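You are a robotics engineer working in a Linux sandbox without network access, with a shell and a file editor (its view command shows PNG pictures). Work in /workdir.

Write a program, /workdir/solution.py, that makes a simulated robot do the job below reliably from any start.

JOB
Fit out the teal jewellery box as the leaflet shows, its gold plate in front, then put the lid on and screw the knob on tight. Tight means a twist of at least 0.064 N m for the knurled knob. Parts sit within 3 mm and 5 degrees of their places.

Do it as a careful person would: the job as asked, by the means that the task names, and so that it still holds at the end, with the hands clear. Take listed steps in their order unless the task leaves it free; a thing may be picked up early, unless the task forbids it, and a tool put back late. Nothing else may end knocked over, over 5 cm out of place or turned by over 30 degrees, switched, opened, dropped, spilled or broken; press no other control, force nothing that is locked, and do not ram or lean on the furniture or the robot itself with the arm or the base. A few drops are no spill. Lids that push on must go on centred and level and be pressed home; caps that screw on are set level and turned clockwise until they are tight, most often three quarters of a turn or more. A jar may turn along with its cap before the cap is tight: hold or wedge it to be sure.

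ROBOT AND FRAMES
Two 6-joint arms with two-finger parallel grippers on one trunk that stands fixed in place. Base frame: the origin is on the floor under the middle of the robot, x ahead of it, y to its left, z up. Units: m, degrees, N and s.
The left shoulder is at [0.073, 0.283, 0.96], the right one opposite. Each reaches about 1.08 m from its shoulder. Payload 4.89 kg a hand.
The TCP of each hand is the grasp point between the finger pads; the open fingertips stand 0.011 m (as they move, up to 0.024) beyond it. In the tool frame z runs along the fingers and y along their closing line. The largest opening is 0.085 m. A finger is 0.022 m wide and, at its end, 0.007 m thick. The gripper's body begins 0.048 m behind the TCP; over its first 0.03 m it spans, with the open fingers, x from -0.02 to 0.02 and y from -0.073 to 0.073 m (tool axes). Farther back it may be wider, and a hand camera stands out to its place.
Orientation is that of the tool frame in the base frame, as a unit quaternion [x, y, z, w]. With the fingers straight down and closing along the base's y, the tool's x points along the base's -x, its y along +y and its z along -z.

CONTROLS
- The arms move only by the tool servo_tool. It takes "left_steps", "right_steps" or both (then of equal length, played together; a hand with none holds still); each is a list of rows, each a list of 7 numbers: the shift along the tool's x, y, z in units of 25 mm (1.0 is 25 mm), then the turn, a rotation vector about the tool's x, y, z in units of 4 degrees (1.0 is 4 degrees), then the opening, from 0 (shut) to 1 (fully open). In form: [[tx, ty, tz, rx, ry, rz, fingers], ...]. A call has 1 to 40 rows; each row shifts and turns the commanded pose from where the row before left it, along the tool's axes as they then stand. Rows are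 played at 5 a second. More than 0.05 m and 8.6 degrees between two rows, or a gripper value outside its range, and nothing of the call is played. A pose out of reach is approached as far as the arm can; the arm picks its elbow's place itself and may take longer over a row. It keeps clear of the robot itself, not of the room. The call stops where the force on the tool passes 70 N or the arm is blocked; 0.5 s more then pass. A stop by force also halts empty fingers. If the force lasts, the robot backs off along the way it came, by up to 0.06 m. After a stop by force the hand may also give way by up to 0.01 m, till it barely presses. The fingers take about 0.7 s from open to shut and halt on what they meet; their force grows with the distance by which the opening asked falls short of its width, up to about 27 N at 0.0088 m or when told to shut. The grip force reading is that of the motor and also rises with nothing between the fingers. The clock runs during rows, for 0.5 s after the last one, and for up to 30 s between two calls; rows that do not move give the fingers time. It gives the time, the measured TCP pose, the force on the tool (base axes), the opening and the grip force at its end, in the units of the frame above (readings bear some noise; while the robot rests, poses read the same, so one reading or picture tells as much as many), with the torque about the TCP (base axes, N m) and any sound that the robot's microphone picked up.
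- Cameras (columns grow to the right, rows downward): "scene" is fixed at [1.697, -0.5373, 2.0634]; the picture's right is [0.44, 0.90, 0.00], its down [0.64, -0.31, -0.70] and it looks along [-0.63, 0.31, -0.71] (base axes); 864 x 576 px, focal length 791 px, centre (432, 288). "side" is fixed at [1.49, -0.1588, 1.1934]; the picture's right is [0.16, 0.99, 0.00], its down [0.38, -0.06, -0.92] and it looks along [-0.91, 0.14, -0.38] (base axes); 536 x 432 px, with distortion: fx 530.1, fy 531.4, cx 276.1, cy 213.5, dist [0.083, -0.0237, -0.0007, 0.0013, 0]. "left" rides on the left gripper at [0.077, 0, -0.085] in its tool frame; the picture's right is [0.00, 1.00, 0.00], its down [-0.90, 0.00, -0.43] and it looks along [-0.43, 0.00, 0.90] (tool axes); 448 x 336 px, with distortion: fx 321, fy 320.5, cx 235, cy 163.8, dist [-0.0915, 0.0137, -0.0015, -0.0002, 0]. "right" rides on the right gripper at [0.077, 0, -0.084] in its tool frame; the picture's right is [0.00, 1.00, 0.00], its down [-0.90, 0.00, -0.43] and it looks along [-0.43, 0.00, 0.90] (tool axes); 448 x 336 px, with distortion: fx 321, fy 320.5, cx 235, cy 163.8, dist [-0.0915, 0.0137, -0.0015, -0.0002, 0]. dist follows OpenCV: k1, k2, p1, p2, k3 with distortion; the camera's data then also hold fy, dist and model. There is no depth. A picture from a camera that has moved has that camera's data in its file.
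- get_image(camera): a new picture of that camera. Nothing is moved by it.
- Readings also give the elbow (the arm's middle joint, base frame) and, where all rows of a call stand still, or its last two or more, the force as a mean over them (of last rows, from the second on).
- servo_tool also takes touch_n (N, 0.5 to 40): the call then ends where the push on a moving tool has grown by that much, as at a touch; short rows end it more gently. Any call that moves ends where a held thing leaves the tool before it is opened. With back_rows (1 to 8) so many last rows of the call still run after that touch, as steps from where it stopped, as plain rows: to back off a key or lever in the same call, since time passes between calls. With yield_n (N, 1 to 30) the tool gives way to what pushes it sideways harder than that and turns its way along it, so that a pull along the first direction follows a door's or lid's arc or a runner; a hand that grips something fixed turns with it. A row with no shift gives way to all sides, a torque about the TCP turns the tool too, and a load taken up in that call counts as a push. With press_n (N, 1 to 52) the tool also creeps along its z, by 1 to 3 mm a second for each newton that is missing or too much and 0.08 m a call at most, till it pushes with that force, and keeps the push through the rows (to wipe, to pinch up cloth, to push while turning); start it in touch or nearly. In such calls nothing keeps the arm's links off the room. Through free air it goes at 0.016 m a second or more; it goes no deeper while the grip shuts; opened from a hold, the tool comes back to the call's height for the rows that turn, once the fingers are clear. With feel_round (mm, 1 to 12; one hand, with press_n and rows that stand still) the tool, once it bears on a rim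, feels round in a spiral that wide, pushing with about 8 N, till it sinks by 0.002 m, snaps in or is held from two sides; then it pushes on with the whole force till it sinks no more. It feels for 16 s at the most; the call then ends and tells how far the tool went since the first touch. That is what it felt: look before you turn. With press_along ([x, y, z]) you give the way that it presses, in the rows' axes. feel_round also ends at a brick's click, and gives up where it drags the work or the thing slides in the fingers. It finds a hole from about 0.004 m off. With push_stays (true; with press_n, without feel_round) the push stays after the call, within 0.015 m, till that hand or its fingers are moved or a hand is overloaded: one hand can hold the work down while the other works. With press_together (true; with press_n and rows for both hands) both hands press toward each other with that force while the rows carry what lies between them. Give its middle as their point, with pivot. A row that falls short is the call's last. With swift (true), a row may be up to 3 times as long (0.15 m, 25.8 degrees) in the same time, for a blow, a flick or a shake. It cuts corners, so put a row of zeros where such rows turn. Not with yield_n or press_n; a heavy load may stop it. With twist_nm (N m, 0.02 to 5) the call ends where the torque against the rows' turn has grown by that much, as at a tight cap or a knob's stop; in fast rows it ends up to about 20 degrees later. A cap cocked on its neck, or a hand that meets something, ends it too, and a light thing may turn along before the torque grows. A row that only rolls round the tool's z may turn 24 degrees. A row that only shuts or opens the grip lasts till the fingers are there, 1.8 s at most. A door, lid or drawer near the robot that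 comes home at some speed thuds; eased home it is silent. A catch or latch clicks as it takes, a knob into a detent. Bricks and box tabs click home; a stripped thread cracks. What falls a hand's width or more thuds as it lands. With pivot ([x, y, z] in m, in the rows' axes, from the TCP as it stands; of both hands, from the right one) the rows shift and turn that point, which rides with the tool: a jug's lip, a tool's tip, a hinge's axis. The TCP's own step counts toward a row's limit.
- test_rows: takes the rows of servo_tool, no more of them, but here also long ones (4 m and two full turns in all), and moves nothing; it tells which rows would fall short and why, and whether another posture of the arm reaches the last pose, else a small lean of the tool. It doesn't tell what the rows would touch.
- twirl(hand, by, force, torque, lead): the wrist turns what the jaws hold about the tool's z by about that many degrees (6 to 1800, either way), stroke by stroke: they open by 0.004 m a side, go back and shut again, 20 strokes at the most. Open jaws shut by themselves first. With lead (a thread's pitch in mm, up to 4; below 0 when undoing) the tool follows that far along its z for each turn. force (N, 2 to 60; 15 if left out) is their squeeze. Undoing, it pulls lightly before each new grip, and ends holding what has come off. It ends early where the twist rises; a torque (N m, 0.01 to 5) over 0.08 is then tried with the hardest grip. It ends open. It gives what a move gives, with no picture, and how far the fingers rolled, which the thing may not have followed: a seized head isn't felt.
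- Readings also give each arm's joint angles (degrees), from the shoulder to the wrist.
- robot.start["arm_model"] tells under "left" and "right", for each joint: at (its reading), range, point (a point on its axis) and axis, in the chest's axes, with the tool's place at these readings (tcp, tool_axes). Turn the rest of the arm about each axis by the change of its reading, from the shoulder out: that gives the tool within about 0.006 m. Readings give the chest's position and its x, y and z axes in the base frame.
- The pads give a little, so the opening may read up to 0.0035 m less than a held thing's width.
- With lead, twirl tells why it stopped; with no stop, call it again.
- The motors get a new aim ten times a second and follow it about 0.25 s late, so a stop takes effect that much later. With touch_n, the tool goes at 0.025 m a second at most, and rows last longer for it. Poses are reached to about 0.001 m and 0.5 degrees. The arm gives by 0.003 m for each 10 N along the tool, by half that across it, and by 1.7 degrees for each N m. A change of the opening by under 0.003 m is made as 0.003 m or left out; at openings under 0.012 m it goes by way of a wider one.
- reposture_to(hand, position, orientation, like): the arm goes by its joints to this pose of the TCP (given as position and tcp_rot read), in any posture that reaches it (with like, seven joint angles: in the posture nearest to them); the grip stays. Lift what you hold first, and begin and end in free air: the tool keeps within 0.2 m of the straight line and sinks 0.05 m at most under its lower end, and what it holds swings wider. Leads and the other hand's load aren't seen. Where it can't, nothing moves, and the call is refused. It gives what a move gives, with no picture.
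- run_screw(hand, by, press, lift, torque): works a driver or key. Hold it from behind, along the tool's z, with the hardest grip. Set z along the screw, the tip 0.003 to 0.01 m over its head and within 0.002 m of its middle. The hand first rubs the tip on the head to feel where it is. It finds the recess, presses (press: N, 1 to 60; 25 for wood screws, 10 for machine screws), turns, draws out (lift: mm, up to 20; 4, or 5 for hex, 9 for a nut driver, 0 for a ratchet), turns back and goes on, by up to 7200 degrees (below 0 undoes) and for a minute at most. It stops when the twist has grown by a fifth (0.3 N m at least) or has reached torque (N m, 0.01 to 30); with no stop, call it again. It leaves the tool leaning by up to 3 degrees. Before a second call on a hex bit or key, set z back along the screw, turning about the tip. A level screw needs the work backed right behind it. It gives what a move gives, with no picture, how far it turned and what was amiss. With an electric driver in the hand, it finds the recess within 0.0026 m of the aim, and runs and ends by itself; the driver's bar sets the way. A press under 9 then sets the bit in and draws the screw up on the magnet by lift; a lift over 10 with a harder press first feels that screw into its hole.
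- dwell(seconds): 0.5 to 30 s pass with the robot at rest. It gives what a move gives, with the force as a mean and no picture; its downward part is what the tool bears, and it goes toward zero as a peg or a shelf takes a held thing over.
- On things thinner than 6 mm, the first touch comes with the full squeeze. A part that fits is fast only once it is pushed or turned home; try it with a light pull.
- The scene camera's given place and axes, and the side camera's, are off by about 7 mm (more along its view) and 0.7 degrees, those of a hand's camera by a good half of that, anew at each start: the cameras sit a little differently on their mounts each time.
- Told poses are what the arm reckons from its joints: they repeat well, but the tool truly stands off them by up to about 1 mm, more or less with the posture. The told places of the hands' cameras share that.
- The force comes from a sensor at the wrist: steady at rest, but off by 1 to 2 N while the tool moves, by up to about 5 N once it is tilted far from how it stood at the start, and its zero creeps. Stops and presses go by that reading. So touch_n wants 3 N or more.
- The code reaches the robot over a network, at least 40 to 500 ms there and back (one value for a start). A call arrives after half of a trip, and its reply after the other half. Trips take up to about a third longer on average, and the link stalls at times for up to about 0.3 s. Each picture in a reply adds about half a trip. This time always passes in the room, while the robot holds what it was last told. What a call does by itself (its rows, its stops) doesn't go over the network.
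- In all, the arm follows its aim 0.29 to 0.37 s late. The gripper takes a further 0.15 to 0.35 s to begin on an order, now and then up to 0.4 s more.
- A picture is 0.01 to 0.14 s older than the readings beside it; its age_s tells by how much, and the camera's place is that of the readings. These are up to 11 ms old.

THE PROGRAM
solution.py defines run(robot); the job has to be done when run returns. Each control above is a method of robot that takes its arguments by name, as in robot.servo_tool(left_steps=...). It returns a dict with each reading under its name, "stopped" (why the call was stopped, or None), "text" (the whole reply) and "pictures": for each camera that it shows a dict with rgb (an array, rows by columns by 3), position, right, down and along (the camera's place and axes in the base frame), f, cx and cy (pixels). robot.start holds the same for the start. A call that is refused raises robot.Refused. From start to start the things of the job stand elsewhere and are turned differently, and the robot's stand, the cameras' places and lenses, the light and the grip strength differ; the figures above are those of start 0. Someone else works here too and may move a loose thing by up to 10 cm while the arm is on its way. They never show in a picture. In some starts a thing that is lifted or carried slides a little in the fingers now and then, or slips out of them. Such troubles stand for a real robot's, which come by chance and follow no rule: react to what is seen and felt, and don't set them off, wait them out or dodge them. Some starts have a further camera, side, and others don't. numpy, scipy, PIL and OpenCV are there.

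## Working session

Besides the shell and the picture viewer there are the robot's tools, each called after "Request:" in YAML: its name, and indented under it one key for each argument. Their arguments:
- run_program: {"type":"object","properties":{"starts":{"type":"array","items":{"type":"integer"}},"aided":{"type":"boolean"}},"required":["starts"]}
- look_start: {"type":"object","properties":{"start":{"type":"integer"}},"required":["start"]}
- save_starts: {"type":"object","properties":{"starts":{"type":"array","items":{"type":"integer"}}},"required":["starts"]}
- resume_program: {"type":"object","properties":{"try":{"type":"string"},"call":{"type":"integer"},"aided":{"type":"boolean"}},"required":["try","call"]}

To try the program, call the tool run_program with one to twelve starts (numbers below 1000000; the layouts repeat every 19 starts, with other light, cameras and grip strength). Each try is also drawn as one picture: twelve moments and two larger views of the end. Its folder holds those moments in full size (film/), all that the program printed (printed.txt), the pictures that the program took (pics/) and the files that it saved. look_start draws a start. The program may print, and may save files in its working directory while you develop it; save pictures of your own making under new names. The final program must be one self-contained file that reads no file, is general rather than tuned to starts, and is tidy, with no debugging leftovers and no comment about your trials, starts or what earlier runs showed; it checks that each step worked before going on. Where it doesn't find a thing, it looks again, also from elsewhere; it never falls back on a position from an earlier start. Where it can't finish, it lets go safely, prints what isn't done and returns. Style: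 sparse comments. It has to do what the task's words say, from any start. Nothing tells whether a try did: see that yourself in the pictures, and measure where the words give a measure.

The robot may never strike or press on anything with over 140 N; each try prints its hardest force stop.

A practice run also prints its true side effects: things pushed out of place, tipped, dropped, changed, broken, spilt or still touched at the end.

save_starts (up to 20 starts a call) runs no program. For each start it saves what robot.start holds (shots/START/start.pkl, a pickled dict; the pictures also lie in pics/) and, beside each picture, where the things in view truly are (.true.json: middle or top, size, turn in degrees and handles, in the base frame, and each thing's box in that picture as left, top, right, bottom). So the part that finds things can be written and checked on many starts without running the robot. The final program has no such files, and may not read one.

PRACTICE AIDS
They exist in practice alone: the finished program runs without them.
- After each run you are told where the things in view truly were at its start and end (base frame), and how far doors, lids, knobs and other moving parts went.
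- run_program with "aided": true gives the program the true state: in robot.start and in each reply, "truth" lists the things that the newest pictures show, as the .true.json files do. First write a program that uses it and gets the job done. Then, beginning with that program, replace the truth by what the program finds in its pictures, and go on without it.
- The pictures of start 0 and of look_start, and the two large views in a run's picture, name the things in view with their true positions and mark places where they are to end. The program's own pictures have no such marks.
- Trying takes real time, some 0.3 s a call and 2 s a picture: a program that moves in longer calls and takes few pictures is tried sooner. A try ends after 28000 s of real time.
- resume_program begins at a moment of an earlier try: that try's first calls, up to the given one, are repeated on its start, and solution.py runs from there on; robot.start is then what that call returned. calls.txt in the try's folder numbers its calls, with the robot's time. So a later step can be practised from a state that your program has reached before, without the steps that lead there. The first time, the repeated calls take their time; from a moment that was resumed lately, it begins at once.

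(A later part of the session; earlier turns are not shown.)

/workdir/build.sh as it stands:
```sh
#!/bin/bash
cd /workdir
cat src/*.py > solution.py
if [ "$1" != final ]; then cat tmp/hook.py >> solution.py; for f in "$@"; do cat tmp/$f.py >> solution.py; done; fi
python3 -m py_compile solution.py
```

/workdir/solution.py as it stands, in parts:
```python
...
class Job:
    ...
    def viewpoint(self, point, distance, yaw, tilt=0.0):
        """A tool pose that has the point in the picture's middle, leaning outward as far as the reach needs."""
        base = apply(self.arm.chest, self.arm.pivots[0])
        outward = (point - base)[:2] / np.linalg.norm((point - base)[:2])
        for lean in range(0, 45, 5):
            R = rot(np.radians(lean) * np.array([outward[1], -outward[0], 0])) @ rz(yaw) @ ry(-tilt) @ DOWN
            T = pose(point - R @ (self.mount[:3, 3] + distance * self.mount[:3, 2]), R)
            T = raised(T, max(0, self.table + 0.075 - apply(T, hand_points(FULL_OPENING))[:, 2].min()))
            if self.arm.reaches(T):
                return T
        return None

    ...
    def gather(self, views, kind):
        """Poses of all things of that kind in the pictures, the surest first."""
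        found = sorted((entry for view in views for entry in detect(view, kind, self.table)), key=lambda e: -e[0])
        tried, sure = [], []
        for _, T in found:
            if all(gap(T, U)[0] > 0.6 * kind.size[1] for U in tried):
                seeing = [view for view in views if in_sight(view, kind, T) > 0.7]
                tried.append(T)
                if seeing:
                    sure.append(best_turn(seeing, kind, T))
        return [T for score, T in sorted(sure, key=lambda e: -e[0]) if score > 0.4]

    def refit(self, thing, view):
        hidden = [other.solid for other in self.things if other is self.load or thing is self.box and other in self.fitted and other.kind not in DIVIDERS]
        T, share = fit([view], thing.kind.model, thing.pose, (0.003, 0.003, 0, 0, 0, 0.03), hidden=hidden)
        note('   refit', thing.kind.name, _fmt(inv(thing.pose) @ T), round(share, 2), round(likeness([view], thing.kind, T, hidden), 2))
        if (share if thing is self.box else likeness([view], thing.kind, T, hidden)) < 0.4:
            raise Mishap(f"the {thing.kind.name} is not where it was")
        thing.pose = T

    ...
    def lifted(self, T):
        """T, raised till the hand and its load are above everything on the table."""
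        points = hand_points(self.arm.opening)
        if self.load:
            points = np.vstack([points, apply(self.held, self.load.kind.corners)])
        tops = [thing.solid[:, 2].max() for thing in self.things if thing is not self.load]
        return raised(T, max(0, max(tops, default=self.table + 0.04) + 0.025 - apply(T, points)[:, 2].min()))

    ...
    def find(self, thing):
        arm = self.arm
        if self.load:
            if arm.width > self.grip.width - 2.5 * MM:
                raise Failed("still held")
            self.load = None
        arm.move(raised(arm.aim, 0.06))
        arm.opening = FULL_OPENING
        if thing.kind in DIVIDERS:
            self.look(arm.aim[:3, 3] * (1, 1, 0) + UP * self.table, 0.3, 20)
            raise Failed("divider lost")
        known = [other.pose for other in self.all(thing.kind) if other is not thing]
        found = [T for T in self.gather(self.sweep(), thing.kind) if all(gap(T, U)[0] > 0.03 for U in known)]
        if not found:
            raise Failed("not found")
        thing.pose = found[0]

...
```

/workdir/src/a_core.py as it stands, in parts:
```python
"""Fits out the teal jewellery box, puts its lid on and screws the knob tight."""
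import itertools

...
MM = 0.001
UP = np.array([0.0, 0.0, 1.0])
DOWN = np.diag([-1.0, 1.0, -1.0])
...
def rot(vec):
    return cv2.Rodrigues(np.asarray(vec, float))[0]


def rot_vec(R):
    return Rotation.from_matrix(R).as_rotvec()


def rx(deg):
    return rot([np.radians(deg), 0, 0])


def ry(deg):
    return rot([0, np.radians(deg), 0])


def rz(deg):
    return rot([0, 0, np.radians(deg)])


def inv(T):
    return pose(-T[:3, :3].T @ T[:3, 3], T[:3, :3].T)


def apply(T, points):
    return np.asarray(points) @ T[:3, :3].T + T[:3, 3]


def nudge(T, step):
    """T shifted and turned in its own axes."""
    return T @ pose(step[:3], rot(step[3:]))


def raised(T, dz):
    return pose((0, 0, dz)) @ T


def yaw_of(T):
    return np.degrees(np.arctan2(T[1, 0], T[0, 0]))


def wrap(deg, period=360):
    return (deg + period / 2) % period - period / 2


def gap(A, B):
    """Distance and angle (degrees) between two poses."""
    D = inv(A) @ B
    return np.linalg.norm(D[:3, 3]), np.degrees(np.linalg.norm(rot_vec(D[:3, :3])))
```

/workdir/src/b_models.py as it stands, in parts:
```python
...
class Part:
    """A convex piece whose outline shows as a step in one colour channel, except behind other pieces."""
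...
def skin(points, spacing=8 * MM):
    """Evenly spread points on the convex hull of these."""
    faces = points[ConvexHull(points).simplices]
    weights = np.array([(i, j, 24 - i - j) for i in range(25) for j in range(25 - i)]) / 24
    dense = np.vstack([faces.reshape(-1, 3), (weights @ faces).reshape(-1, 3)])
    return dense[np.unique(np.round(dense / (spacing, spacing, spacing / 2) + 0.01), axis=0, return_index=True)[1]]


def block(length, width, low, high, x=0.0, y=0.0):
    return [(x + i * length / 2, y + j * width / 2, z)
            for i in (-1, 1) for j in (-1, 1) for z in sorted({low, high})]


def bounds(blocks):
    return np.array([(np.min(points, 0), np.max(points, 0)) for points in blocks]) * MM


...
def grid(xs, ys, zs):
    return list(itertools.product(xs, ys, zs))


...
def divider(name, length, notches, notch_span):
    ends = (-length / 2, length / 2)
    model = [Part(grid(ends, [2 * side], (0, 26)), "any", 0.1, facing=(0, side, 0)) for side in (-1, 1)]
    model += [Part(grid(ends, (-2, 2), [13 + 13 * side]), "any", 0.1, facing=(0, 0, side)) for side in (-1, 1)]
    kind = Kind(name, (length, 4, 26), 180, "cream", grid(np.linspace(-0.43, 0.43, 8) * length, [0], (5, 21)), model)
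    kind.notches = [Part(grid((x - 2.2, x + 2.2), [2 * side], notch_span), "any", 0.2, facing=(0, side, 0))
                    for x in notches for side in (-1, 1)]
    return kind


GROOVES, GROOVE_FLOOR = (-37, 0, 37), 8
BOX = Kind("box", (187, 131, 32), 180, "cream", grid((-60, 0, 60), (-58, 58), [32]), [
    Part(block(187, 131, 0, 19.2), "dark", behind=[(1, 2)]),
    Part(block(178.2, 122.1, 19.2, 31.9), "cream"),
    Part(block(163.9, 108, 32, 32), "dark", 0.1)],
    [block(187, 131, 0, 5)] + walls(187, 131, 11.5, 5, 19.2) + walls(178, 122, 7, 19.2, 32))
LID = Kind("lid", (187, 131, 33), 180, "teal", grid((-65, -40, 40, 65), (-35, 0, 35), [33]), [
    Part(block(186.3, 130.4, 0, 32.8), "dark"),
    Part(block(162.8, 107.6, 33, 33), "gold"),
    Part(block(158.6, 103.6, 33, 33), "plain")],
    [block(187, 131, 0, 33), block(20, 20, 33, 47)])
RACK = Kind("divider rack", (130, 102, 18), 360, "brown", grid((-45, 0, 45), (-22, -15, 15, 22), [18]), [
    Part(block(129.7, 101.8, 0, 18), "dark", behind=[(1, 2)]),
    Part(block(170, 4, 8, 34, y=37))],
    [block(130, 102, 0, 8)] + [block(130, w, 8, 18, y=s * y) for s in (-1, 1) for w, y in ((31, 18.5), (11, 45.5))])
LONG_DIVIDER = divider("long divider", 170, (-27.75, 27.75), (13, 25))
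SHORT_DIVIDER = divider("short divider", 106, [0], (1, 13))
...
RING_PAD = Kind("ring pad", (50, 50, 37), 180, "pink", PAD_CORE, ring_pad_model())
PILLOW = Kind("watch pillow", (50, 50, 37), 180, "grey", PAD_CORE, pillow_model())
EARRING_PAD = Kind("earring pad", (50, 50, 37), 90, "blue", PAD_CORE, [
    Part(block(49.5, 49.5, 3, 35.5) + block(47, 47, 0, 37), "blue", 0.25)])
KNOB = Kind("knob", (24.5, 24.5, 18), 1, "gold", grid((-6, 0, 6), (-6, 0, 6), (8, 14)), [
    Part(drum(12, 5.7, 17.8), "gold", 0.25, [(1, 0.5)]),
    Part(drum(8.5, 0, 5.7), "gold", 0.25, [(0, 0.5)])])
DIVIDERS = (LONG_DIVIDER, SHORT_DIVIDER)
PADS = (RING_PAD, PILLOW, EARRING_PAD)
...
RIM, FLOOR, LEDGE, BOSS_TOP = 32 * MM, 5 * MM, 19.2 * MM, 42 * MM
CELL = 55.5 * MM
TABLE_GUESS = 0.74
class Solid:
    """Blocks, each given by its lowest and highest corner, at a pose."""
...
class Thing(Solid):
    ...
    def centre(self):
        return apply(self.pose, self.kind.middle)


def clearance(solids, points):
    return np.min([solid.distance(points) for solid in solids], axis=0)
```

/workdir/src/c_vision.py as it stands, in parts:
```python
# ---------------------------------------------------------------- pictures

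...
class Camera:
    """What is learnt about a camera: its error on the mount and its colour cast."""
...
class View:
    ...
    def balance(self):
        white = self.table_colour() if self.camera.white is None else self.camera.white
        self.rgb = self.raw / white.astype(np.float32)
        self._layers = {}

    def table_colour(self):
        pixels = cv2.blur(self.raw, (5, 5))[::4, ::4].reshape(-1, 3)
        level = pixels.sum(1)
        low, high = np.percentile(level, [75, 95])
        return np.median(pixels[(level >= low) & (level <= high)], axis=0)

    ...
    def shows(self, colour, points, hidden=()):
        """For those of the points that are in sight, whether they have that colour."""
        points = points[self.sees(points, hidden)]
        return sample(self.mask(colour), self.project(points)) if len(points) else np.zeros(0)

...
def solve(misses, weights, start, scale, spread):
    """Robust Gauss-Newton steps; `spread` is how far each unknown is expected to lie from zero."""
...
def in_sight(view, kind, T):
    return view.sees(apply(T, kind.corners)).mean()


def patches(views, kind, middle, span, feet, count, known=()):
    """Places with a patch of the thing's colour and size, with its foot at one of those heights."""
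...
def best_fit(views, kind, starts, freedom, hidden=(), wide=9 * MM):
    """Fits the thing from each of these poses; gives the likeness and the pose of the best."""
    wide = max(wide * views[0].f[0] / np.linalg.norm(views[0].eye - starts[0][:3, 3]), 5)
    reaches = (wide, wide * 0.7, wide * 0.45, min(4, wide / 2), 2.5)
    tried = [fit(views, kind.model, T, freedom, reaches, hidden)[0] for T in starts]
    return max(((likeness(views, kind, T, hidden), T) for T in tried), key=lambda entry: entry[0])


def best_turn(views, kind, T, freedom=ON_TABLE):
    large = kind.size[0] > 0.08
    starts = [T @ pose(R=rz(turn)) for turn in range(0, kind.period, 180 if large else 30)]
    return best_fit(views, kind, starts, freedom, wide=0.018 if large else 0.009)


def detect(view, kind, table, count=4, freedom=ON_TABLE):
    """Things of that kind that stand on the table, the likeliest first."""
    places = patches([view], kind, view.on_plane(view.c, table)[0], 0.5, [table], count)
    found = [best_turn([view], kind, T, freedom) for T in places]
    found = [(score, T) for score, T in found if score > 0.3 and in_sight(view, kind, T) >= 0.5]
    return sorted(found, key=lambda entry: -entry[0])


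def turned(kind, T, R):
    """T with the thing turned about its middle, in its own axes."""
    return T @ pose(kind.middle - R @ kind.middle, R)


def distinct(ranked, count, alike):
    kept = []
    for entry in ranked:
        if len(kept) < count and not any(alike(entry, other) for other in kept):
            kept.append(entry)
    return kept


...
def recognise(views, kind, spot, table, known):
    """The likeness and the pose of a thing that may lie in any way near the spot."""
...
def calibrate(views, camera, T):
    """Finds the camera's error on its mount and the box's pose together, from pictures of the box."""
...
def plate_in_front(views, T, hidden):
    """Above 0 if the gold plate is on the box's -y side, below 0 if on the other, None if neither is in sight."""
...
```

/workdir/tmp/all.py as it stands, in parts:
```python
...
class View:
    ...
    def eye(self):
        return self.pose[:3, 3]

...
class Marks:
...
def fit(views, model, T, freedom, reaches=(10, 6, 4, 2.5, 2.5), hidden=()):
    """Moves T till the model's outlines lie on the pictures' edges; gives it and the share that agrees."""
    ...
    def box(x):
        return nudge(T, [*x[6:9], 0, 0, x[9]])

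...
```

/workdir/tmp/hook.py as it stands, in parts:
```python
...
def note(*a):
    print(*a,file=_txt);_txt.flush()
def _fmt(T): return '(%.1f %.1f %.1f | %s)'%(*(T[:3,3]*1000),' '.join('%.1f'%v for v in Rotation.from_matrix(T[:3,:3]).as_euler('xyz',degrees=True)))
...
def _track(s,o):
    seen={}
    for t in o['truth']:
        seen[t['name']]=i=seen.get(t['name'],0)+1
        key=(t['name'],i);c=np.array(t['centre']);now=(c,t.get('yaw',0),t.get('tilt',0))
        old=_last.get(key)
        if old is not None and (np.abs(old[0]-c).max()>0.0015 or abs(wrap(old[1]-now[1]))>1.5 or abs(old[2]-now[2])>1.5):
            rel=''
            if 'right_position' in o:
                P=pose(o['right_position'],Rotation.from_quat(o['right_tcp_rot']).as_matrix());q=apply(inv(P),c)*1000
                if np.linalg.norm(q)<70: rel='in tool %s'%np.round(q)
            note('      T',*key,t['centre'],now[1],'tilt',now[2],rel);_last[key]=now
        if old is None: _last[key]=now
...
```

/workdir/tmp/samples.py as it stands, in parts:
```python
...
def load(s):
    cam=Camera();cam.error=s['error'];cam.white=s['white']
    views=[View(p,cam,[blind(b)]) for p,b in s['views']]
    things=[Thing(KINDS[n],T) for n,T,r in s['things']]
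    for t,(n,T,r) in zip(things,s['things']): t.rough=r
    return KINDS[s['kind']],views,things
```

```bash
cd /workdir; python3 - <<'E'
import pickle,glob,collections,re
c=collections.Counter()
for f in sorted(glob.glob('runs/01[3-9]*/log.pkl')):
    try: st,log=pickle.load(open(f,'rb'))
    except Exception as e: continue
    for k,a,o in log:
        if o.get('stopped'): c[re.sub(r'[-0-9.]+','N',str(o['stopped']))[:150]]+=1
for k,v in c.most_common(): print(v,k)
print({k:v for k,v in st['arm_model']['left'].items()})
E
for r in 013_start0 013_start1 018_start6 019_start9; do echo == $r; grep -E "^(=====|MISHAP|LOST|   slid|   load)|leaves|left the|slip" runs/$r/dev.txt | cut -c1-110 | grep -vE "load \((-?0\.[0-9] ){2}-?0\.[0-9] " | head -24; done
```

```text
159 stopped in row N (right hand): the force on the tool changed by as much as was asked; the commanded pose now lies on the row's line, as far along as t
27 stopped in row N (right hand): the torque grew by the amount asked; the commanded pose is now the measured one
3 stopped in row N (right hand): the held thing left the tool; the commanded pose is now the measured one
1 the twist at the wrist rose to the torque asked for
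{'at': [-11.32, 1.23, 0.0, 99.24, 100.44, 90.08, -11.24], 'range': [[-170.0, 170.0], [-95.0, 112.0], [0.0, 0.0], [2.0, 164.0], [-66.0, 273.0], [-170.0, 170.0], [-175.0, 175.0]], 'point': [[0.06, 0.42, 0.0], [0.0871, 0.2847, 0.0], [0.0871, 0.2847, 0.0], [0.0704, 0.4149, 0.4249], [0.4483, 0.4906, 0.3537], [0.4733, 0.3661, 0.3536], [0.5712, 0.3858, 0.2536]], 'axis': [[0.0, 0.0, -1.0], [-0.1963, 0.9805, 0.0], [0.0, 0.0, 0.0], [-0.1963, 0.9805, 0.0], [0.1963, -0.9805, 0.0], [0.9805, 0.1963, -0.0005], [0.0008, -0.0013, 1.0]], 'slides': [False, False, False, False, False, False, False], 'tcp': [0.5711, 0.386, 0.1116], 'tool_axes': [[-1.0, -0.0013, 0.0008], [-0.0013, 1.0, 0.0014], [-0.0008, 0.0013, -1.0]]}
== 013_start0
== 013_start1
#39 t=80.5 r servo n=3  [0.404, 0.0019, 0.8351] F [0.3, -0.3, -0.3] M [0.05, 0.04, -0.02] w 0.0321 1.3 stopped
== 018_start6
===== long divider (359.1 57.2 748.7 | 0.0 0.0 -12.2)
   load (-1.1 -0.6 2.0 | 0.2 1.8 0.1) 0.89
   load (-1.5 -0.3 2.2 | 0.1 2.3 0.0) 0.84
   load (-2.5 -0.2 0.3 | 0.0 -0.8 0.1) 0.15
   slid 1.8
===== short divider (343.4 -15.1 748.7 | 0.0 0.0 -12.2)
   load (-1.1 -0.5 2.8 | 0.2 0.4 0.1) 0.97
   load (-1.2 -0.6 2.7 | 0.2 0.8 0.2) 0.95
   slid 1.4
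===== short divider (351.3 21.0 748.7 | 0.0 0.0 -12.2)
   load (-0.1 -0.6 3.1 | 0.2 0.6 -0.0) 0.96
   load (-1.5 -0.6 3.9 | 0.2 0.7 0.1) 0.91
   load (0.6 0.2 -1.0 | -0.1 -1.4 -0.2) 0.27
   slid 1.5
===== ring pad (475.8 130.3 739.9 | 0.0 0.0 -60.4)
   load (0.2 -1.0 1.6 | -0.5 0.1 -0.0) 0.86
===== ring pad (891.6 -154.7 740.0 | 0.0 0.0 52.5)
   load (-0.5 -0.6 1.0 | -0.5 -0.1 -0.1) 0.9
   load (-0.4 -1.4 1.4 | -0.4 -0.1 -0.1) 0.67
===== watch pillow (981.4 -96.8 740.4 | 0.0 0.0 71.1)
   load (1.4 0.3 -0.5 | 0.0 -1.3 -0.1) 0.8
===== earring pad (676.9 -125.1 739.9 | 0.0 0.0 17.8)
   load (-0.9 -1.0 2.0 | -0.5 -0.3 0.0) 0.9
===== lid (878.7 49.2 740.3 | 0.0 0.0 159.4)
== 019_start9
===== long divider (438.0 190.2 746.9 | 0.0 0.0 -14.6)
   load (0.0 0.1 1.2 | -0.0 -0.7 -0.0) 0.89
   load (-0.1 0.2 1.0 | -0.1 -0.7 0.0) 0.8
   slid 0.0
===== short divider (419.4 118.5 746.9 | 0.0 0.0 -14.6)
   load (0.4 0.0 1.0 | -0.0 -0.1 0.1) 0.96
   load (0.2 0.1 1.3 | -0.0 -1.3 0.1) 0.97
   load (1.6 0.9 0.2 | -0.3 0.2 -0.3) 0.48
   slid -0.2
===== short divider (428.7 154.4 746.9 | 0.0 0.0 -14.6)
   load (-0.9 0.2 1.9 | -0.1 0.6 -0.0) 0.97
   load (-0.4 0.2 2.1 | -0.1 -0.5 0.0) 0.97
   load (1.0 1.2 -0.4 | -0.3 -0.1 -0.2) 0.47
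   slid -0.7
===== ring pad (429.0 279.1 738.2 | 0.0 0.0 44.2)
   load (-0.6 0.7 1.3 | -0.1 -0.8 -0.0) 0.65
===== ring pad (814.0 -23.0 738.1 | 0.0 0.0 85.2)
   load (0.0 1.4 3.8 | -0.6 -0.0 0.1) 0.86
   load (0.4 -1.4 -1.3 | 0.7 0.1 -0.1) 0.83
===== watch pillow (1005.2 -30.9 739.1 | 0.0 0.0 6.7)
   load (1.2 0.3 -0.0 | -0.0 -2.5 -0.0) 0.53
===== earring pad (524.2 -22.2 739.2 | 0.0 0.0 -142.2)
   load (0.7 -0.7 1.2 | 0.2 0.2 0.0) 0.98
#156 t=306.6 r servo n=4  [0.5243, -0.0228, 0.8379] F [0.4, -0.6, -1.0] M [0.11, 0.04, 0.0] w 0.0388 0.0 stopp
```

```bash
cd /workdir; cat > src/d_arm.py <<'E'
# ---------------------------------------------------------------- the arms

FULL_OPENING = 0.085
STILL = [0] * 6
BODY = bounds([block(40, 146, -78, -48), block(60, 50, -115, -68, x=72), block(84, 84, -290, -78)])


class Failed(Exception):
    """The job cannot be finished."""


class Mishap(Exception):
    """A step went wrong in a way that another look and another try may mend."""


def tip_reach(width):
    """How far the fingertips stand beyond the TCP."""
    return 0.0242 - 0.0133 * (max(width, 0) / FULL_OPENING) ** 2.6


def finger_blocks(width):
    tip, y = tip_reach(width) / MM, width / MM / 2
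    return bounds([block(*sizes, 0, side * (y + sizes[1] / 2)) for side in (-1, 1) for sizes in (
        (22, 7, tip - 18, tip), (22, 15, tip - 42, tip - 18), (36, 32, tip - 65, tip - 42))])


@functools.lru_cache(None)
def hand_points(width):
    """Points all over the fingers, the gripper's body, the camera and the wrist."""
    points = []
    for (low, high), spacing in zip([*finger_blocks(width), *BODY], (4, 7, 14, 4, 7, 14, 25, 25, 50)):
        points += grid(*[np.linspace(a, b, int((b - a) / spacing / MM) + 2) for a, b in zip(low, high)])
    return np.array(points)


def lean_of(T):
    return np.degrees(np.arccos(np.clip(-T[2, 2], -1, 1)))


def backed(T, distance):
    return T @ pose((0, 0, -distance))


def eased(distance, angle, step):
    """Shares of a move, in steps that suit one row and are shorter at both ends."""
    count = int(np.ceil(max(distance / step, angle / 7, 1e-3)))
    weights = np.ones(count) if count < 3 else np.array([0.3, 0.7] + [1] * (count - 2) + [0.7, 0.3])
    return np.cumsum(weights) / weights.sum()


class Arm:
    def __init__(self, robot, side):
        self.robot, self.side = robot, side
        self.reading = robot.start
        self.aim = self.pose
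        self.opening = FULL_OPENING
        self.load = self.held = self.hold = None
        model = robot.start["arm_model"][side]
        real = [i for i, axis in enumerate(model["axis"]) if np.any(axis)]
        self.chest = pose(robot.start["chest position"], np.array(robot.start["chest axes"]).T)
        self.rest, self.limits, self.pivots, self.axes = (
            np.array(model[key], float)[real] for key in ("at", "range", "point", "axis"))
        self.axes /= np.linalg.norm(self.axes, axis=1)[:, None]
        self.rest_tool = pose(model["tcp"], Rotation.from_matrix(np.array(model["tool_axes"]).T).as_matrix())
        self.base = apply(self.chest, self.pivots[0])

    def read(self, name):
        return self.reading[f"{self.side}_{name}"]

    @property
    def pose(self):
        return pose(self.read("position"), Rotation.from_quat(self.read("tcp_rot")).as_matrix())

    @property
    def width(self):
        return self.read("grip_width")

    @property
    def fingers(self):
        return Solid(finger_blocks(self.width), self.pose)

    @property
    def hand(self):
        return Solid(np.vstack([finger_blocks(self.width), BODY]), self.pose)

    def chain(self, q):
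        """The tool's pose and each joint's axis and pivot at these angles."""
        moved, joints = self.chest, []
        for axis, pivot, angle in zip(self.axes, self.pivots, np.radians(q - self.rest)):
            joints.append((moved[:3, :3] @ axis, apply(moved, pivot)))
            R = rot(axis * angle)
            moved = moved @ pose(pivot - R @ pivot, R)
        return (moved @ self.rest_tool, *np.array(joints).transpose(1, 0, 2))

    def joints_for(self, T):
        """Joint angles for that tool pose in the arm's present kind of posture, or None."""
        q = self.rest.copy()
        for _ in range(30):
            tool, axes, pivots = self.chain(q)
            miss = np.concatenate([T[:3, 3] - tool[:3, 3], rot_vec(T[:3, :3] @ tool[:3, :3].T)])
            if np.abs(miss).max() < 3e-4:
                q[-1] = wrap(q[-1])
                return q
            J = np.vstack([np.cross(axes, tool[:3, 3] - pivots).T, axes.T])
            step = np.degrees(J.T @ np.linalg.solve(J @ J.T + 1e-5 * np.eye(6), miss))
            step[:-1] *= min(1, 20 / (np.abs(step[:-1]).max() + 1e-9))
            q += step
            q[:-1] = np.clip(q[:-1], *self.limits[:-1].T)
        return None

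    def posture(self, T, bend=12):
        """The same, but None also near a joint's limit or with less than that bend left in the elbow."""
        q = self.joints_for(T)
        room = np.array([5, 5, bend, 5, 5, 6])
        inside = q is not None and ((q > self.limits[:, 0] + room) & (q < self.limits[:, 1] - room)).all()
        return q if inside and 25 < q[4] < 155 else None

    def swing(self, A, B):
        """Poses between A and B along which the joints turn evenly."""
        a, b = self.joints_for(A), self.joints_for(B)
        if a is None or b is None:
            return []
        samples = [self.chain(a + (b - a) * s)[0] for s in np.linspace(0, 1, 9)]
        distance, angle = 8 * np.max([gap(*pair) for pair in zip(samples, samples[1:])], 0)
        return [self.chain(a + (b - a) * s)[0] for s in eased(1.1 * distance, 1.1 * angle, 0.035)[:-1]]

    def play(self, rows, **options):
        """Plays the rows with the present opening; False if they were stopped."""
        rows = [[*map(float, row), float(self.opening / FULL_OPENING)] for row in rows]
        for first in range(0, len(rows), 40):
            self.reading = self.robot.servo_tool(**{f"{self.side}_steps": rows[first:first + 40]}, **options)
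            if self.load:
                self.load.pose = self.pose @ self.held
                if self.width < 0.55 * self.hold.width or self.read("grasp_force") < 5:
                    name, self.load, self.aim = self.load.kind.name, None, self.pose
                    raise Mishap(f"the {name} has slipped out")
            if self.reading["stopped"]:
                return False
        return True

    def steer(self, targets, step, **options):
        """Goes straight from target to target; what the joints' play leaves over is taken out by the next move."""
        poses = [self.aim]
        for B in targets:
            A = poses[-1]
            D = inv(A) @ B
            if np.any(np.array(gap(A, B)) > (0.02 * MM, 0.01)):
                poses += [nudge(A, s * np.append(D[:3, 3], rot_vec(D[:3, :3]))) for s in eased(*gap(A, B), step)]
        steps = [inv(A) @ B for A, B in zip(poses, poses[1:])]
        rows = [[*(D[:3, 3] / 0.025), *(np.degrees(rot_vec(D[:3, :3])) / 4)] for D in steps]
        done = self.play(rows + [STILL], **options)
        miss = inv(targets[-1]) @ self.pose
        done = done and np.linalg.norm(miss[:3, 3]) < 5 * MM
        self.aim = nudge(targets[-1], 0.6 * np.append(miss[:3, 3], rot_vec(miss[:3, :3]))) if done else self.pose
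        return done

    def move(self, *targets):
        if not self.steer(targets, 0.035):
            raise Mishap(f"the {self.side} arm was stopped on its way")

    def meets(self, T, newtons):
        """Goes slowly toward T; True if a push of that size ends it sooner."""
        return not self.steer([T], 0.003, touch_n=float(newtons))

    def grip(self, width):
        self.opening = float(np.clip(width, 0, FULL_OPENING))
        self.play([STILL] * 2)

    def release(self):
        self.load = None
        self.grip(self.hold.width + 0.007)

    def withdraw(self, distance):
        self.steer([backed(self.aim, distance)], 0.015)


# ---------------------------------------------------------------- ways to hold the things

class Grip:
    """The tool's pose on a thing; the hand may stop `slack` short of it."""

    def __init__(self, tool, width, opening, slack=0.0, cost=0.0):
        self.tool, self.width, self.opening, self.slack, self.cost = tool, width, opening, slack, cost


def grips_on(kind, frames, width, plays, depths, offsets, leans, slack):
    """Grips from above on the thing as it lies in each frame; sizes in mm, the first of each choice is the best."""
    found = []
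    for R, (i, play), (j, depth), (k, offset), lean in itertools.product(
            frames, enumerate(plays), enumerate(depths), enumerate(offsets), leans):
        axes, side = ry(lean) @ DOWN, -1 if lean > 0 else 1
        top = kind.size[2] / 2 if abs(R[2, 2]) > 0.5 else kind.size[int(kind in DIVIDERS)] / 2
        corner = np.array([-offset - side * np.interp(abs(lean), (0, 20), (11, 3)), 0, top / MM - depth]) * MM
        tool = pose(kind.middle, R) @ pose(corner - axes @ [side * 11 * MM, 0, tip_reach(width * MM)], axes)
        found.append(Grip(tool, width * MM, (width + play) * MM, slack * MM, 25 * (i + j) + 8 * k))
    return found


def frames(step, faces=(0,)):
    return [rz(turn) @ ry(face) for turn in range(0, 360, step) for face in faces]


LEANS = (0, 10, -10, 20, -20, 30, -30, 38, -38, 45, -45, 52, -52)
FACES = (0, 90, 180, 270)
EDGEWAYS = [rx(side) @ R for side in (90, -90) for R in frames(180)]
GRIPS = {
    LONG_DIVIDER: grips_on(LONG_DIVIDER, frames(180), 4, (12, 8), (14.5, 9), (12, 45), LEANS[:7], 3),
    SHORT_DIVIDER: grips_on(SHORT_DIVIDER, frames(180), 4, (12, 8), (14.5, 9), (-17, 20, 32), LEANS[:7], 3),
    LID: grips_on(LID, frames(10), 22, [18], [-2.5], [0], LEANS, 1.5),
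    KNOB: grips_on(KNOB, frames(15, FACES), 24, (14, 8), [15.5], [0], LEANS, 3),
    **{kind: grips_on(kind, frames(90, FACES), 49.7, (14, 8), (25, 16, 8), [0], LEANS, 3) for kind in PADS},
}
EDGE_GRIPS = {
    LONG_DIVIDER: grips_on(LONG_DIVIDER, EDGEWAYS, 26, (12, 7), [8], (52, -52, 70, -70, 5, -5), LEANS[:5], 5.5),
    SHORT_DIVIDER: grips_on(SHORT_DIVIDER, EDGEWAYS, 26, (12, 7), [8], (36, -36, 22, -22, 44, -44), LEANS[:5], 5.5),
}


E
sed -i 's/^import itertools/import functools\nimport itertools/' src/a_core.py
cat > src/e_job.py <<'E'
# ---------------------------------------------------------------- the table and what is on it

LOOSE_KINDS = {LID: 1, RACK: 1, RING_PAD: 2, PILLOW: 1, EARRING_PAD: 1, KNOB: 1}
LEAFLET_HEIGHT, LEAFLET_SLOPE = 0.28, 0.3


def best(entries):
    return max(entries, key=lambda entry: entry[0], default=(0.0, None))


class Bench:
    """Knows where the things are, moves the arms between them and looks with the right hand's camera."""

    def __init__(self, robot):
        self.robot = robot
        self.arm, self.left = Arm(robot, "right"), Arm(robot, "left")
        self.camera = Camera()
        self.mount = inv(self.arm.pose) @ View(robot.start["pictures"]["right"], self.camera).told
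        self.table, self.fence, self.area = TABLE_GUESS, np.inf, None
        self.box = None
        self.things, self.fitted = [], []

    def all(self, kind):
        return [thing for thing in self.things if thing.kind is kind]

    def others(self, thing):
        return [other for other in self.things if other is not thing] + [self.left.hand] * bool(self.left.load)

    def leaflet_room(self, points):
        """The leaflet stands beyond all the things, on the left, and leans away from them."""
        height = points[:, 2] - self.table
        return np.maximum(self.fence + LEAFLET_SLOPE * height - points[:, 1], height - LEAFLET_HEIGHT).min()

    def bulk(self, arm, T):
        points = hand_points(arm.opening)
        return apply(T, np.vstack([points, apply(arm.held, arm.load.kind.corners)]) if arm.load else points)

    def lifted(self, arm, T):
        """T, raised till the hand and its load are above everything on the table."""
        tops = [thing.corners[:, 2].max() for thing in self.things if thing is not arm.load]
        return raised(T, max(0, max(tops + [self.table + 0.05]) + 0.018 - self.bulk(arm, T)[:, 2].min()))

    def cleared(self, arm, T):
        T = self.lifted(arm, T)
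        return pose((0, min(0, self.leaflet_room(self.bulk(arm, T))), 0)) @ T

    def travel(self, arm, T):
        A, B = self.lifted(arm, arm.aim), self.lifted(arm, T)
        route = [self.cleared(arm, U) for U in arm.swing(A, B)]
        arm.move(A, *route, B, T)

    def parking(self, arm):
        """A place at the side, and the way to it above the leaflet."""
        height = self.table + LEAFLET_HEIGHT + 0.14
        side = np.sign(arm.base[1])
        return [pose((arm.base[0] + 0.3, arm.base[1] + side * 0.2, height), DOWN),
                pose((arm.base[0] + 0.4, side * 0.12, height), DOWN)]

    def park(self, arm):
        place, gate = self.parking(arm)
        if gap(arm.aim, place)[0] > 0.02:
            if arm.aim[2, 3] < place[2, 3] - 0.02:
                self.travel(arm, gate)
            arm.move(*arm.swing(arm.aim, place), place)

    def call_left(self):
        self.park(self.arm)
        place, gate = self.parking(self.left)
        self.left.move(*self.left.swing(place, gate), gate)

    def picture(self):
        blind = [self.arm.fingers] + [self.arm.load] * 0
        return View(self.robot.get_image(camera="right")["pictures"]["right"], self.camera, blind)

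    def viewpoint(self, point, distance, yaw, tilt):
        """A tool pose that has the point in the picture's middle, leaning outward as far as the reach needs."""
        outward = (point - self.arm.base)[:2] / np.linalg.norm((point - self.arm.base)[:2])
        for lean in range(0, 50, 5):
            R = rot(np.radians(lean) * np.array([outward[1], -outward[0], 0])) @ rz(yaw) @ ry(-tilt) @ DOWN
            T = self.cleared(self.arm, pose(point - R @ (self.mount[:3, 3] + distance * self.mount[:3, 2]), R))
            if self.arm.posture(T, 16) is not None:
                return T
        return None

    def look(self, *sights):
        """Pictures for all those sights (point, distance, yaw, tilt) that the arm can take up."""
        self.arm.opening = FULL_OPENING
        views = []
        for point, *rest in sights:
            T = self.viewpoint(np.array(point, float), *rest)
            if T is not None:
                self.travel(self.arm, T)
                views.append(self.picture())
        return views

    def find_box(self, views):
        self.camera.white = np.median([view.table_colour() for view in views], axis=0)
        for view in views:
            view.balance()
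        _, T = best(entry for view in views for entry in detect(view, BOX, self.table, 2, (0.02, 0.02, 0.03, 0, 0, 0.5)))
        if T is None:
            return
        middle, side = apply(T, UP * RIM), 90 + wrap(yaw_of(T), 180)
        close = self.look(*[(middle + rz(yaw) @ [ahead, 0, 0], distance, yaw, tilt) for yaw, tilt, distance, ahead in (
            (-40, 0, 0.25, 0), (20, 22, 0.23, 0), (side, 8, 0.23, 0.01), (90, -12, 0.26, -0.02), (160, 0, 0.25, 0))])
        T, share = calibrate(close + [view for view in views if in_sight(view, BOX, T) > 0.7], self.camera, T)
        note('   box', _fmt(T), round(share, 2))
        if share > 0.5:
            self.box, self.table = Thing(BOX, T), T[2, 3]
        return close

    def gather(self, views, kind):
        """Poses of all things of that kind in the pictures, the surest first."""
        found = sorted((entry for view in views for entry in detect(view, kind, self.table)), key=lambda e: -e[0])
        sure = []
        for _, T in distinct(found, 8, lambda a, b: gap(a[1], b[1])[0] < 0.6 * kind.size[1]):
            seeing = [view for view in views if in_sight(view, kind, T) > 0.7]
            sure += [best_turn(seeing, kind, T)] if seeing else []
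        note('   ', kind.name, [(round(score, 2), _fmt(T)) for score, T in sure])
        return [T for score, T in sorted(sure, key=lambda entry: -entry[0]) if score > 0.4]

    def face_box(self, views):
        """Turns the box's frame so that the gold plate is in front."""
        side = 90 + wrap(yaw_of(self.box.pose), 180)
        for yaw in (side, side - 40, side + 40, side - 180, None):
            vote = plate_in_front(views, self.box.pose, self.others(self.box))
            note('   plate', vote)
            if vote is not None and abs(vote) > 0.5:
                self.box.pose = self.box.pose @ pose(R=rz(180 * (vote < 0)))
                return
            if yaw is not None:
                views = self.look((self.box.centre + rz(yaw) @ [-0.05, 0, 0], 0.22, yaw, 15))
        raise Failed("the box's gold plate was not found")

    def survey(self):
        views, close = [], []
        for shift in (0.0, 0.07, -0.07):
            views = self.look(*[((x + shift, y + shift / 2, self.table), 0.45, 15 + 400 * shift, -10) for x, y in (
                (0.42, -0.1), (0.42, 0.1), (0.65, 0.12), (0.65, -0.1), (0.87, -0.1), (0.87, 0.12))])
            close = close if self.box else self.find_box(views)
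            for kind, count in LOOSE_KINDS.items():
                if self.box and len(self.all(kind)) < count:
                    for T in self.gather(views, kind):
                        if len(self.all(kind)) < count and all(gap(T, twin.pose)[0] > 0.04 for twin in self.all(kind)):
                            self.things.append(Thing(kind, T))
            missing = [kind.name for kind, count in LOOSE_KINDS.items() if len(self.all(kind)) < count]
            if not missing:
                break
        else:
            raise Failed("not found: " + ", ".join(missing if self.box else ["box"]))
        self.things.append(self.box)
        for kind, y in zip((SHORT_DIVIDER, SHORT_DIVIDER, LONG_DIVIDER), GROOVES):
            self.things.append(Thing(kind, self.all(RACK)[0].pose @ pose(np.array([0, y, GROOVE_FLOOR]) * MM)))
        corners = np.vstack([thing.corners[:, :2] for thing in self.things])
        self.area, self.fence = cv2.convexHull(corners.astype(np.float32)), corners[:, 1].max() + 0.035
        self.face_box(views + close)

    def shift(self, thing, T):
        """Notes a new pose; what sits in the thing or is fitted to it goes along."""
        group = [thing]
        if thing is self.box or thing in self.fitted:
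            group = [self.box, *self.fitted]
        elif thing.kind is RACK:
            group += [other for other in self.things if other.kind in DIVIDERS and thing.distance(other.pose[:3, 3]) < MM]
        change = T @ inv(thing.pose)
        for member in group:
            member.pose = change @ member.pose

    def refit(self, thing, view):
        """Brings the thing's pose up to date from a close picture."""
        level = thing.pose[2, 2] > 0.9999
        freedom = (0.003, 0.003, 0, 0, 0, 0.03) if level else (0.0015, 0.0015, 0.0015, 0.02, 0.02, 0.02)
        hidden = [other for other in self.others(thing) if not (thing in self.fitted and other in (self.box, *self.fitted))]
        T, share = fit([view], thing.kind.model, thing.pose, freedom, hidden=hidden)
        colour = view.shows(thing.kind.colour, apply(T, thing.kind.core), hidden)
        note('   refit', thing.kind.name, _fmt(inv(thing.pose) @ T), round(share, 2), np.round(colour.mean(), 2) if len(colour) else None)
        if share < 0.45 or thing.kind in PADS and colour.sum() < 0.5 * len(colour):
            raise Mishap(f"the {thing.kind.name} is not where it was")
        self.shift(thing, T)

    def follow(self, host):
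        """Looks for the box, the rack or the fitted lid where it was and round about."""
        kind, hidden = host.kind, [thing for thing in self.things if thing.kind in (LID, *PADS) and thing is not host]
        hidden = [thing for thing in hidden if thing not in self.fitted]
        views = self.look((host.centre, 0.36, 0, -10), (host.centre, 0.36, 90, -10))
        if views:
            starts = [host.pose] + [T @ pose(R=rz(180 * (T[:2, 0] @ host.pose[:2, 0] < 0)))
                                    for T in patches(views, kind, host.centre, 0.2, [host.pose[2, 3]], 3)]
            share, T = best(fit(views, kind.model, T, (0.02, 0.02, 0, 0, 0, 0.3), (16, 11, 7, 4, 2.5), hidden)[::-1]
                            for T in starts)
            note('   follow', kind.name, _fmt(inv(host.pose) @ T), round(share, 2))
            if share > 0.55:
                self.shift(host, T)

    def settled(self, kind, T):
        """T, made plain where the thing's shape or a nearly level stand allows it."""
        if kind is PILLOW and T[2, 2] < 0 or kind in DIVIDERS and T[2, 2] < -0.8:
            T = turned(kind, T, rx(180))
        if kind is KNOB:
            T = T @ pose(R=rz(np.degrees(np.arctan2(T[2, 1], T[2, 0]))))
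        axis = np.abs(T[2, :3]).argmax()
        up = T[:3, axis] * np.sign(T[2, axis])
        level = turned(kind, T, rot(T[:3, :3].T @ np.cross(up, UP)))
        height = apply(level, kind.corners)[:, 2].min() - self.table
        if up[2] > np.cos(np.radians(8 if kind in (KNOB, *PADS) else 2.5)) and abs(height) < 3 * MM:
            return raised(level, -height)
        return T

    def locate(self, thing):
        """Looks for a loose thing from all sides: where it last was, then all over the table."""
        kind, known = thing.kind, self.others(thing)
        spots = [np.array([x, y, self.table + 0.02]) for x in np.arange(0.3, 1.1, 0.18) for y in (-0.18, 0, 0.18)]
        spots.sort(key=lambda spot: np.linalg.norm(spot - thing.centre))
        fallback = (0.0, None)
        for spot in [np.append(thing.centre[:2], self.table + 0.02)] + spots:
            for _ in range(2):
                distance = 0.33 if kind is LID else 0.27
                views = self.look(*[(spot, distance, yaw, 6) for yaw in (-100, -10, 80, 170)])
                score, T = recognise(views, kind, spot, self.table, known) if len(views) > 1 else (0.0, None)
                note('   locate', kind.name, np.round(spot, 3), round(score, 2), None if T is None else _fmt(T))
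                if score < 0.3 or np.linalg.norm(apply(T, kind.middle)[:2] - spot[:2]) < 0.06:
                    break
                spot = np.append(apply(T, kind.middle)[:2], spot[2])
            fallback = best([fallback, (score, T)])
            if score > (0.65 if kind in DIVIDERS else 0.45):
                break
        if fallback[0] < 0.35:
            raise Failed(f"the {kind.name} is lost")
        thing.pose = self.settled(kind, fallback[1])


E
cat > src/f_job.py <<'E'
# ---------------------------------------------------------------- the job

def seat(x, y, z, turn=0):
    return pose((x * CELL, y * CELL, z), rz(turn))


STEPS = [
    (LONG_DIVIDER, seat(0, 0, FLOOR)),
    (SHORT_DIVIDER, seat(-0.5, 0, FLOOR, 90)),
    (SHORT_DIVIDER, seat(0.5, 0, FLOOR, 90)),
    (RING_PAD, seat(-1, 0.5, FLOOR)),
    (RING_PAD, seat(-1, -0.5, FLOOR)),
    (PILLOW, seat(0, -0.5, FLOOR)),
    (EARRING_PAD, seat(1, 0.5, FLOOR)),
    (LID, seat(0, 0, LEDGE)),
    (KNOB, seat(0, 0, LEDGE + BOSS_TOP)),
]
TRIES = 14
MOST_LEAN = 56


def shortfall(grip, goal, floor):
    """How far above the goal a thing has to be let go for the fingers to stay above that height."""
    return max(0, floor + 1.5 * MM - Solid(finger_blocks(grip.width), goal @ grip.tool).corners[:, 2].min())


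class Job(Bench):

    # ---- planning

    def strain(self, arm, thing, T, grip, opening):
        """How awkward that tool pose is; infinite where it is out of reach or the hand would touch something."""
        points = apply(backed(T, max(0, grip.slack - 3 * MM) * 2.2), np.vstack([hand_points(opening), hand_points(grip.width)]))
        low = points[points[:, 2] < T[2, 3] + 0.12]
        rooms = np.array([other.distance(low).min() for other in self.others(thing)
                          if np.linalg.norm(other.pose[:3, 3] - T[:3, 3]) < 0.3] + [1])
        if min(rooms.min(), points[:, 2].min() - self.table) < 0.8 * MM:
            return np.inf
        q = arm.posture(T, 8)
        if q is None or arm.posture(raised(backed(T, 0.01), 0.05), 5) is None:
            return np.inf
        joints = arm.chain(q)[2][2:]
        links = np.vstack([np.linspace(a, b, 6) for a, b in zip(joints, joints[1:])]) + (0, 0.05, -0.05)
        leaflet = self.leaflet_room(np.vstack([points, links]))
        return (lean_of(T) / 2 + 15 * np.maximum(0, 1 - rooms / 0.012).sum() + 1000 * max(0, 0.01 - leaflet)
                + 2 * T[1, 0] + max(0, abs(q[-1]) - 150))

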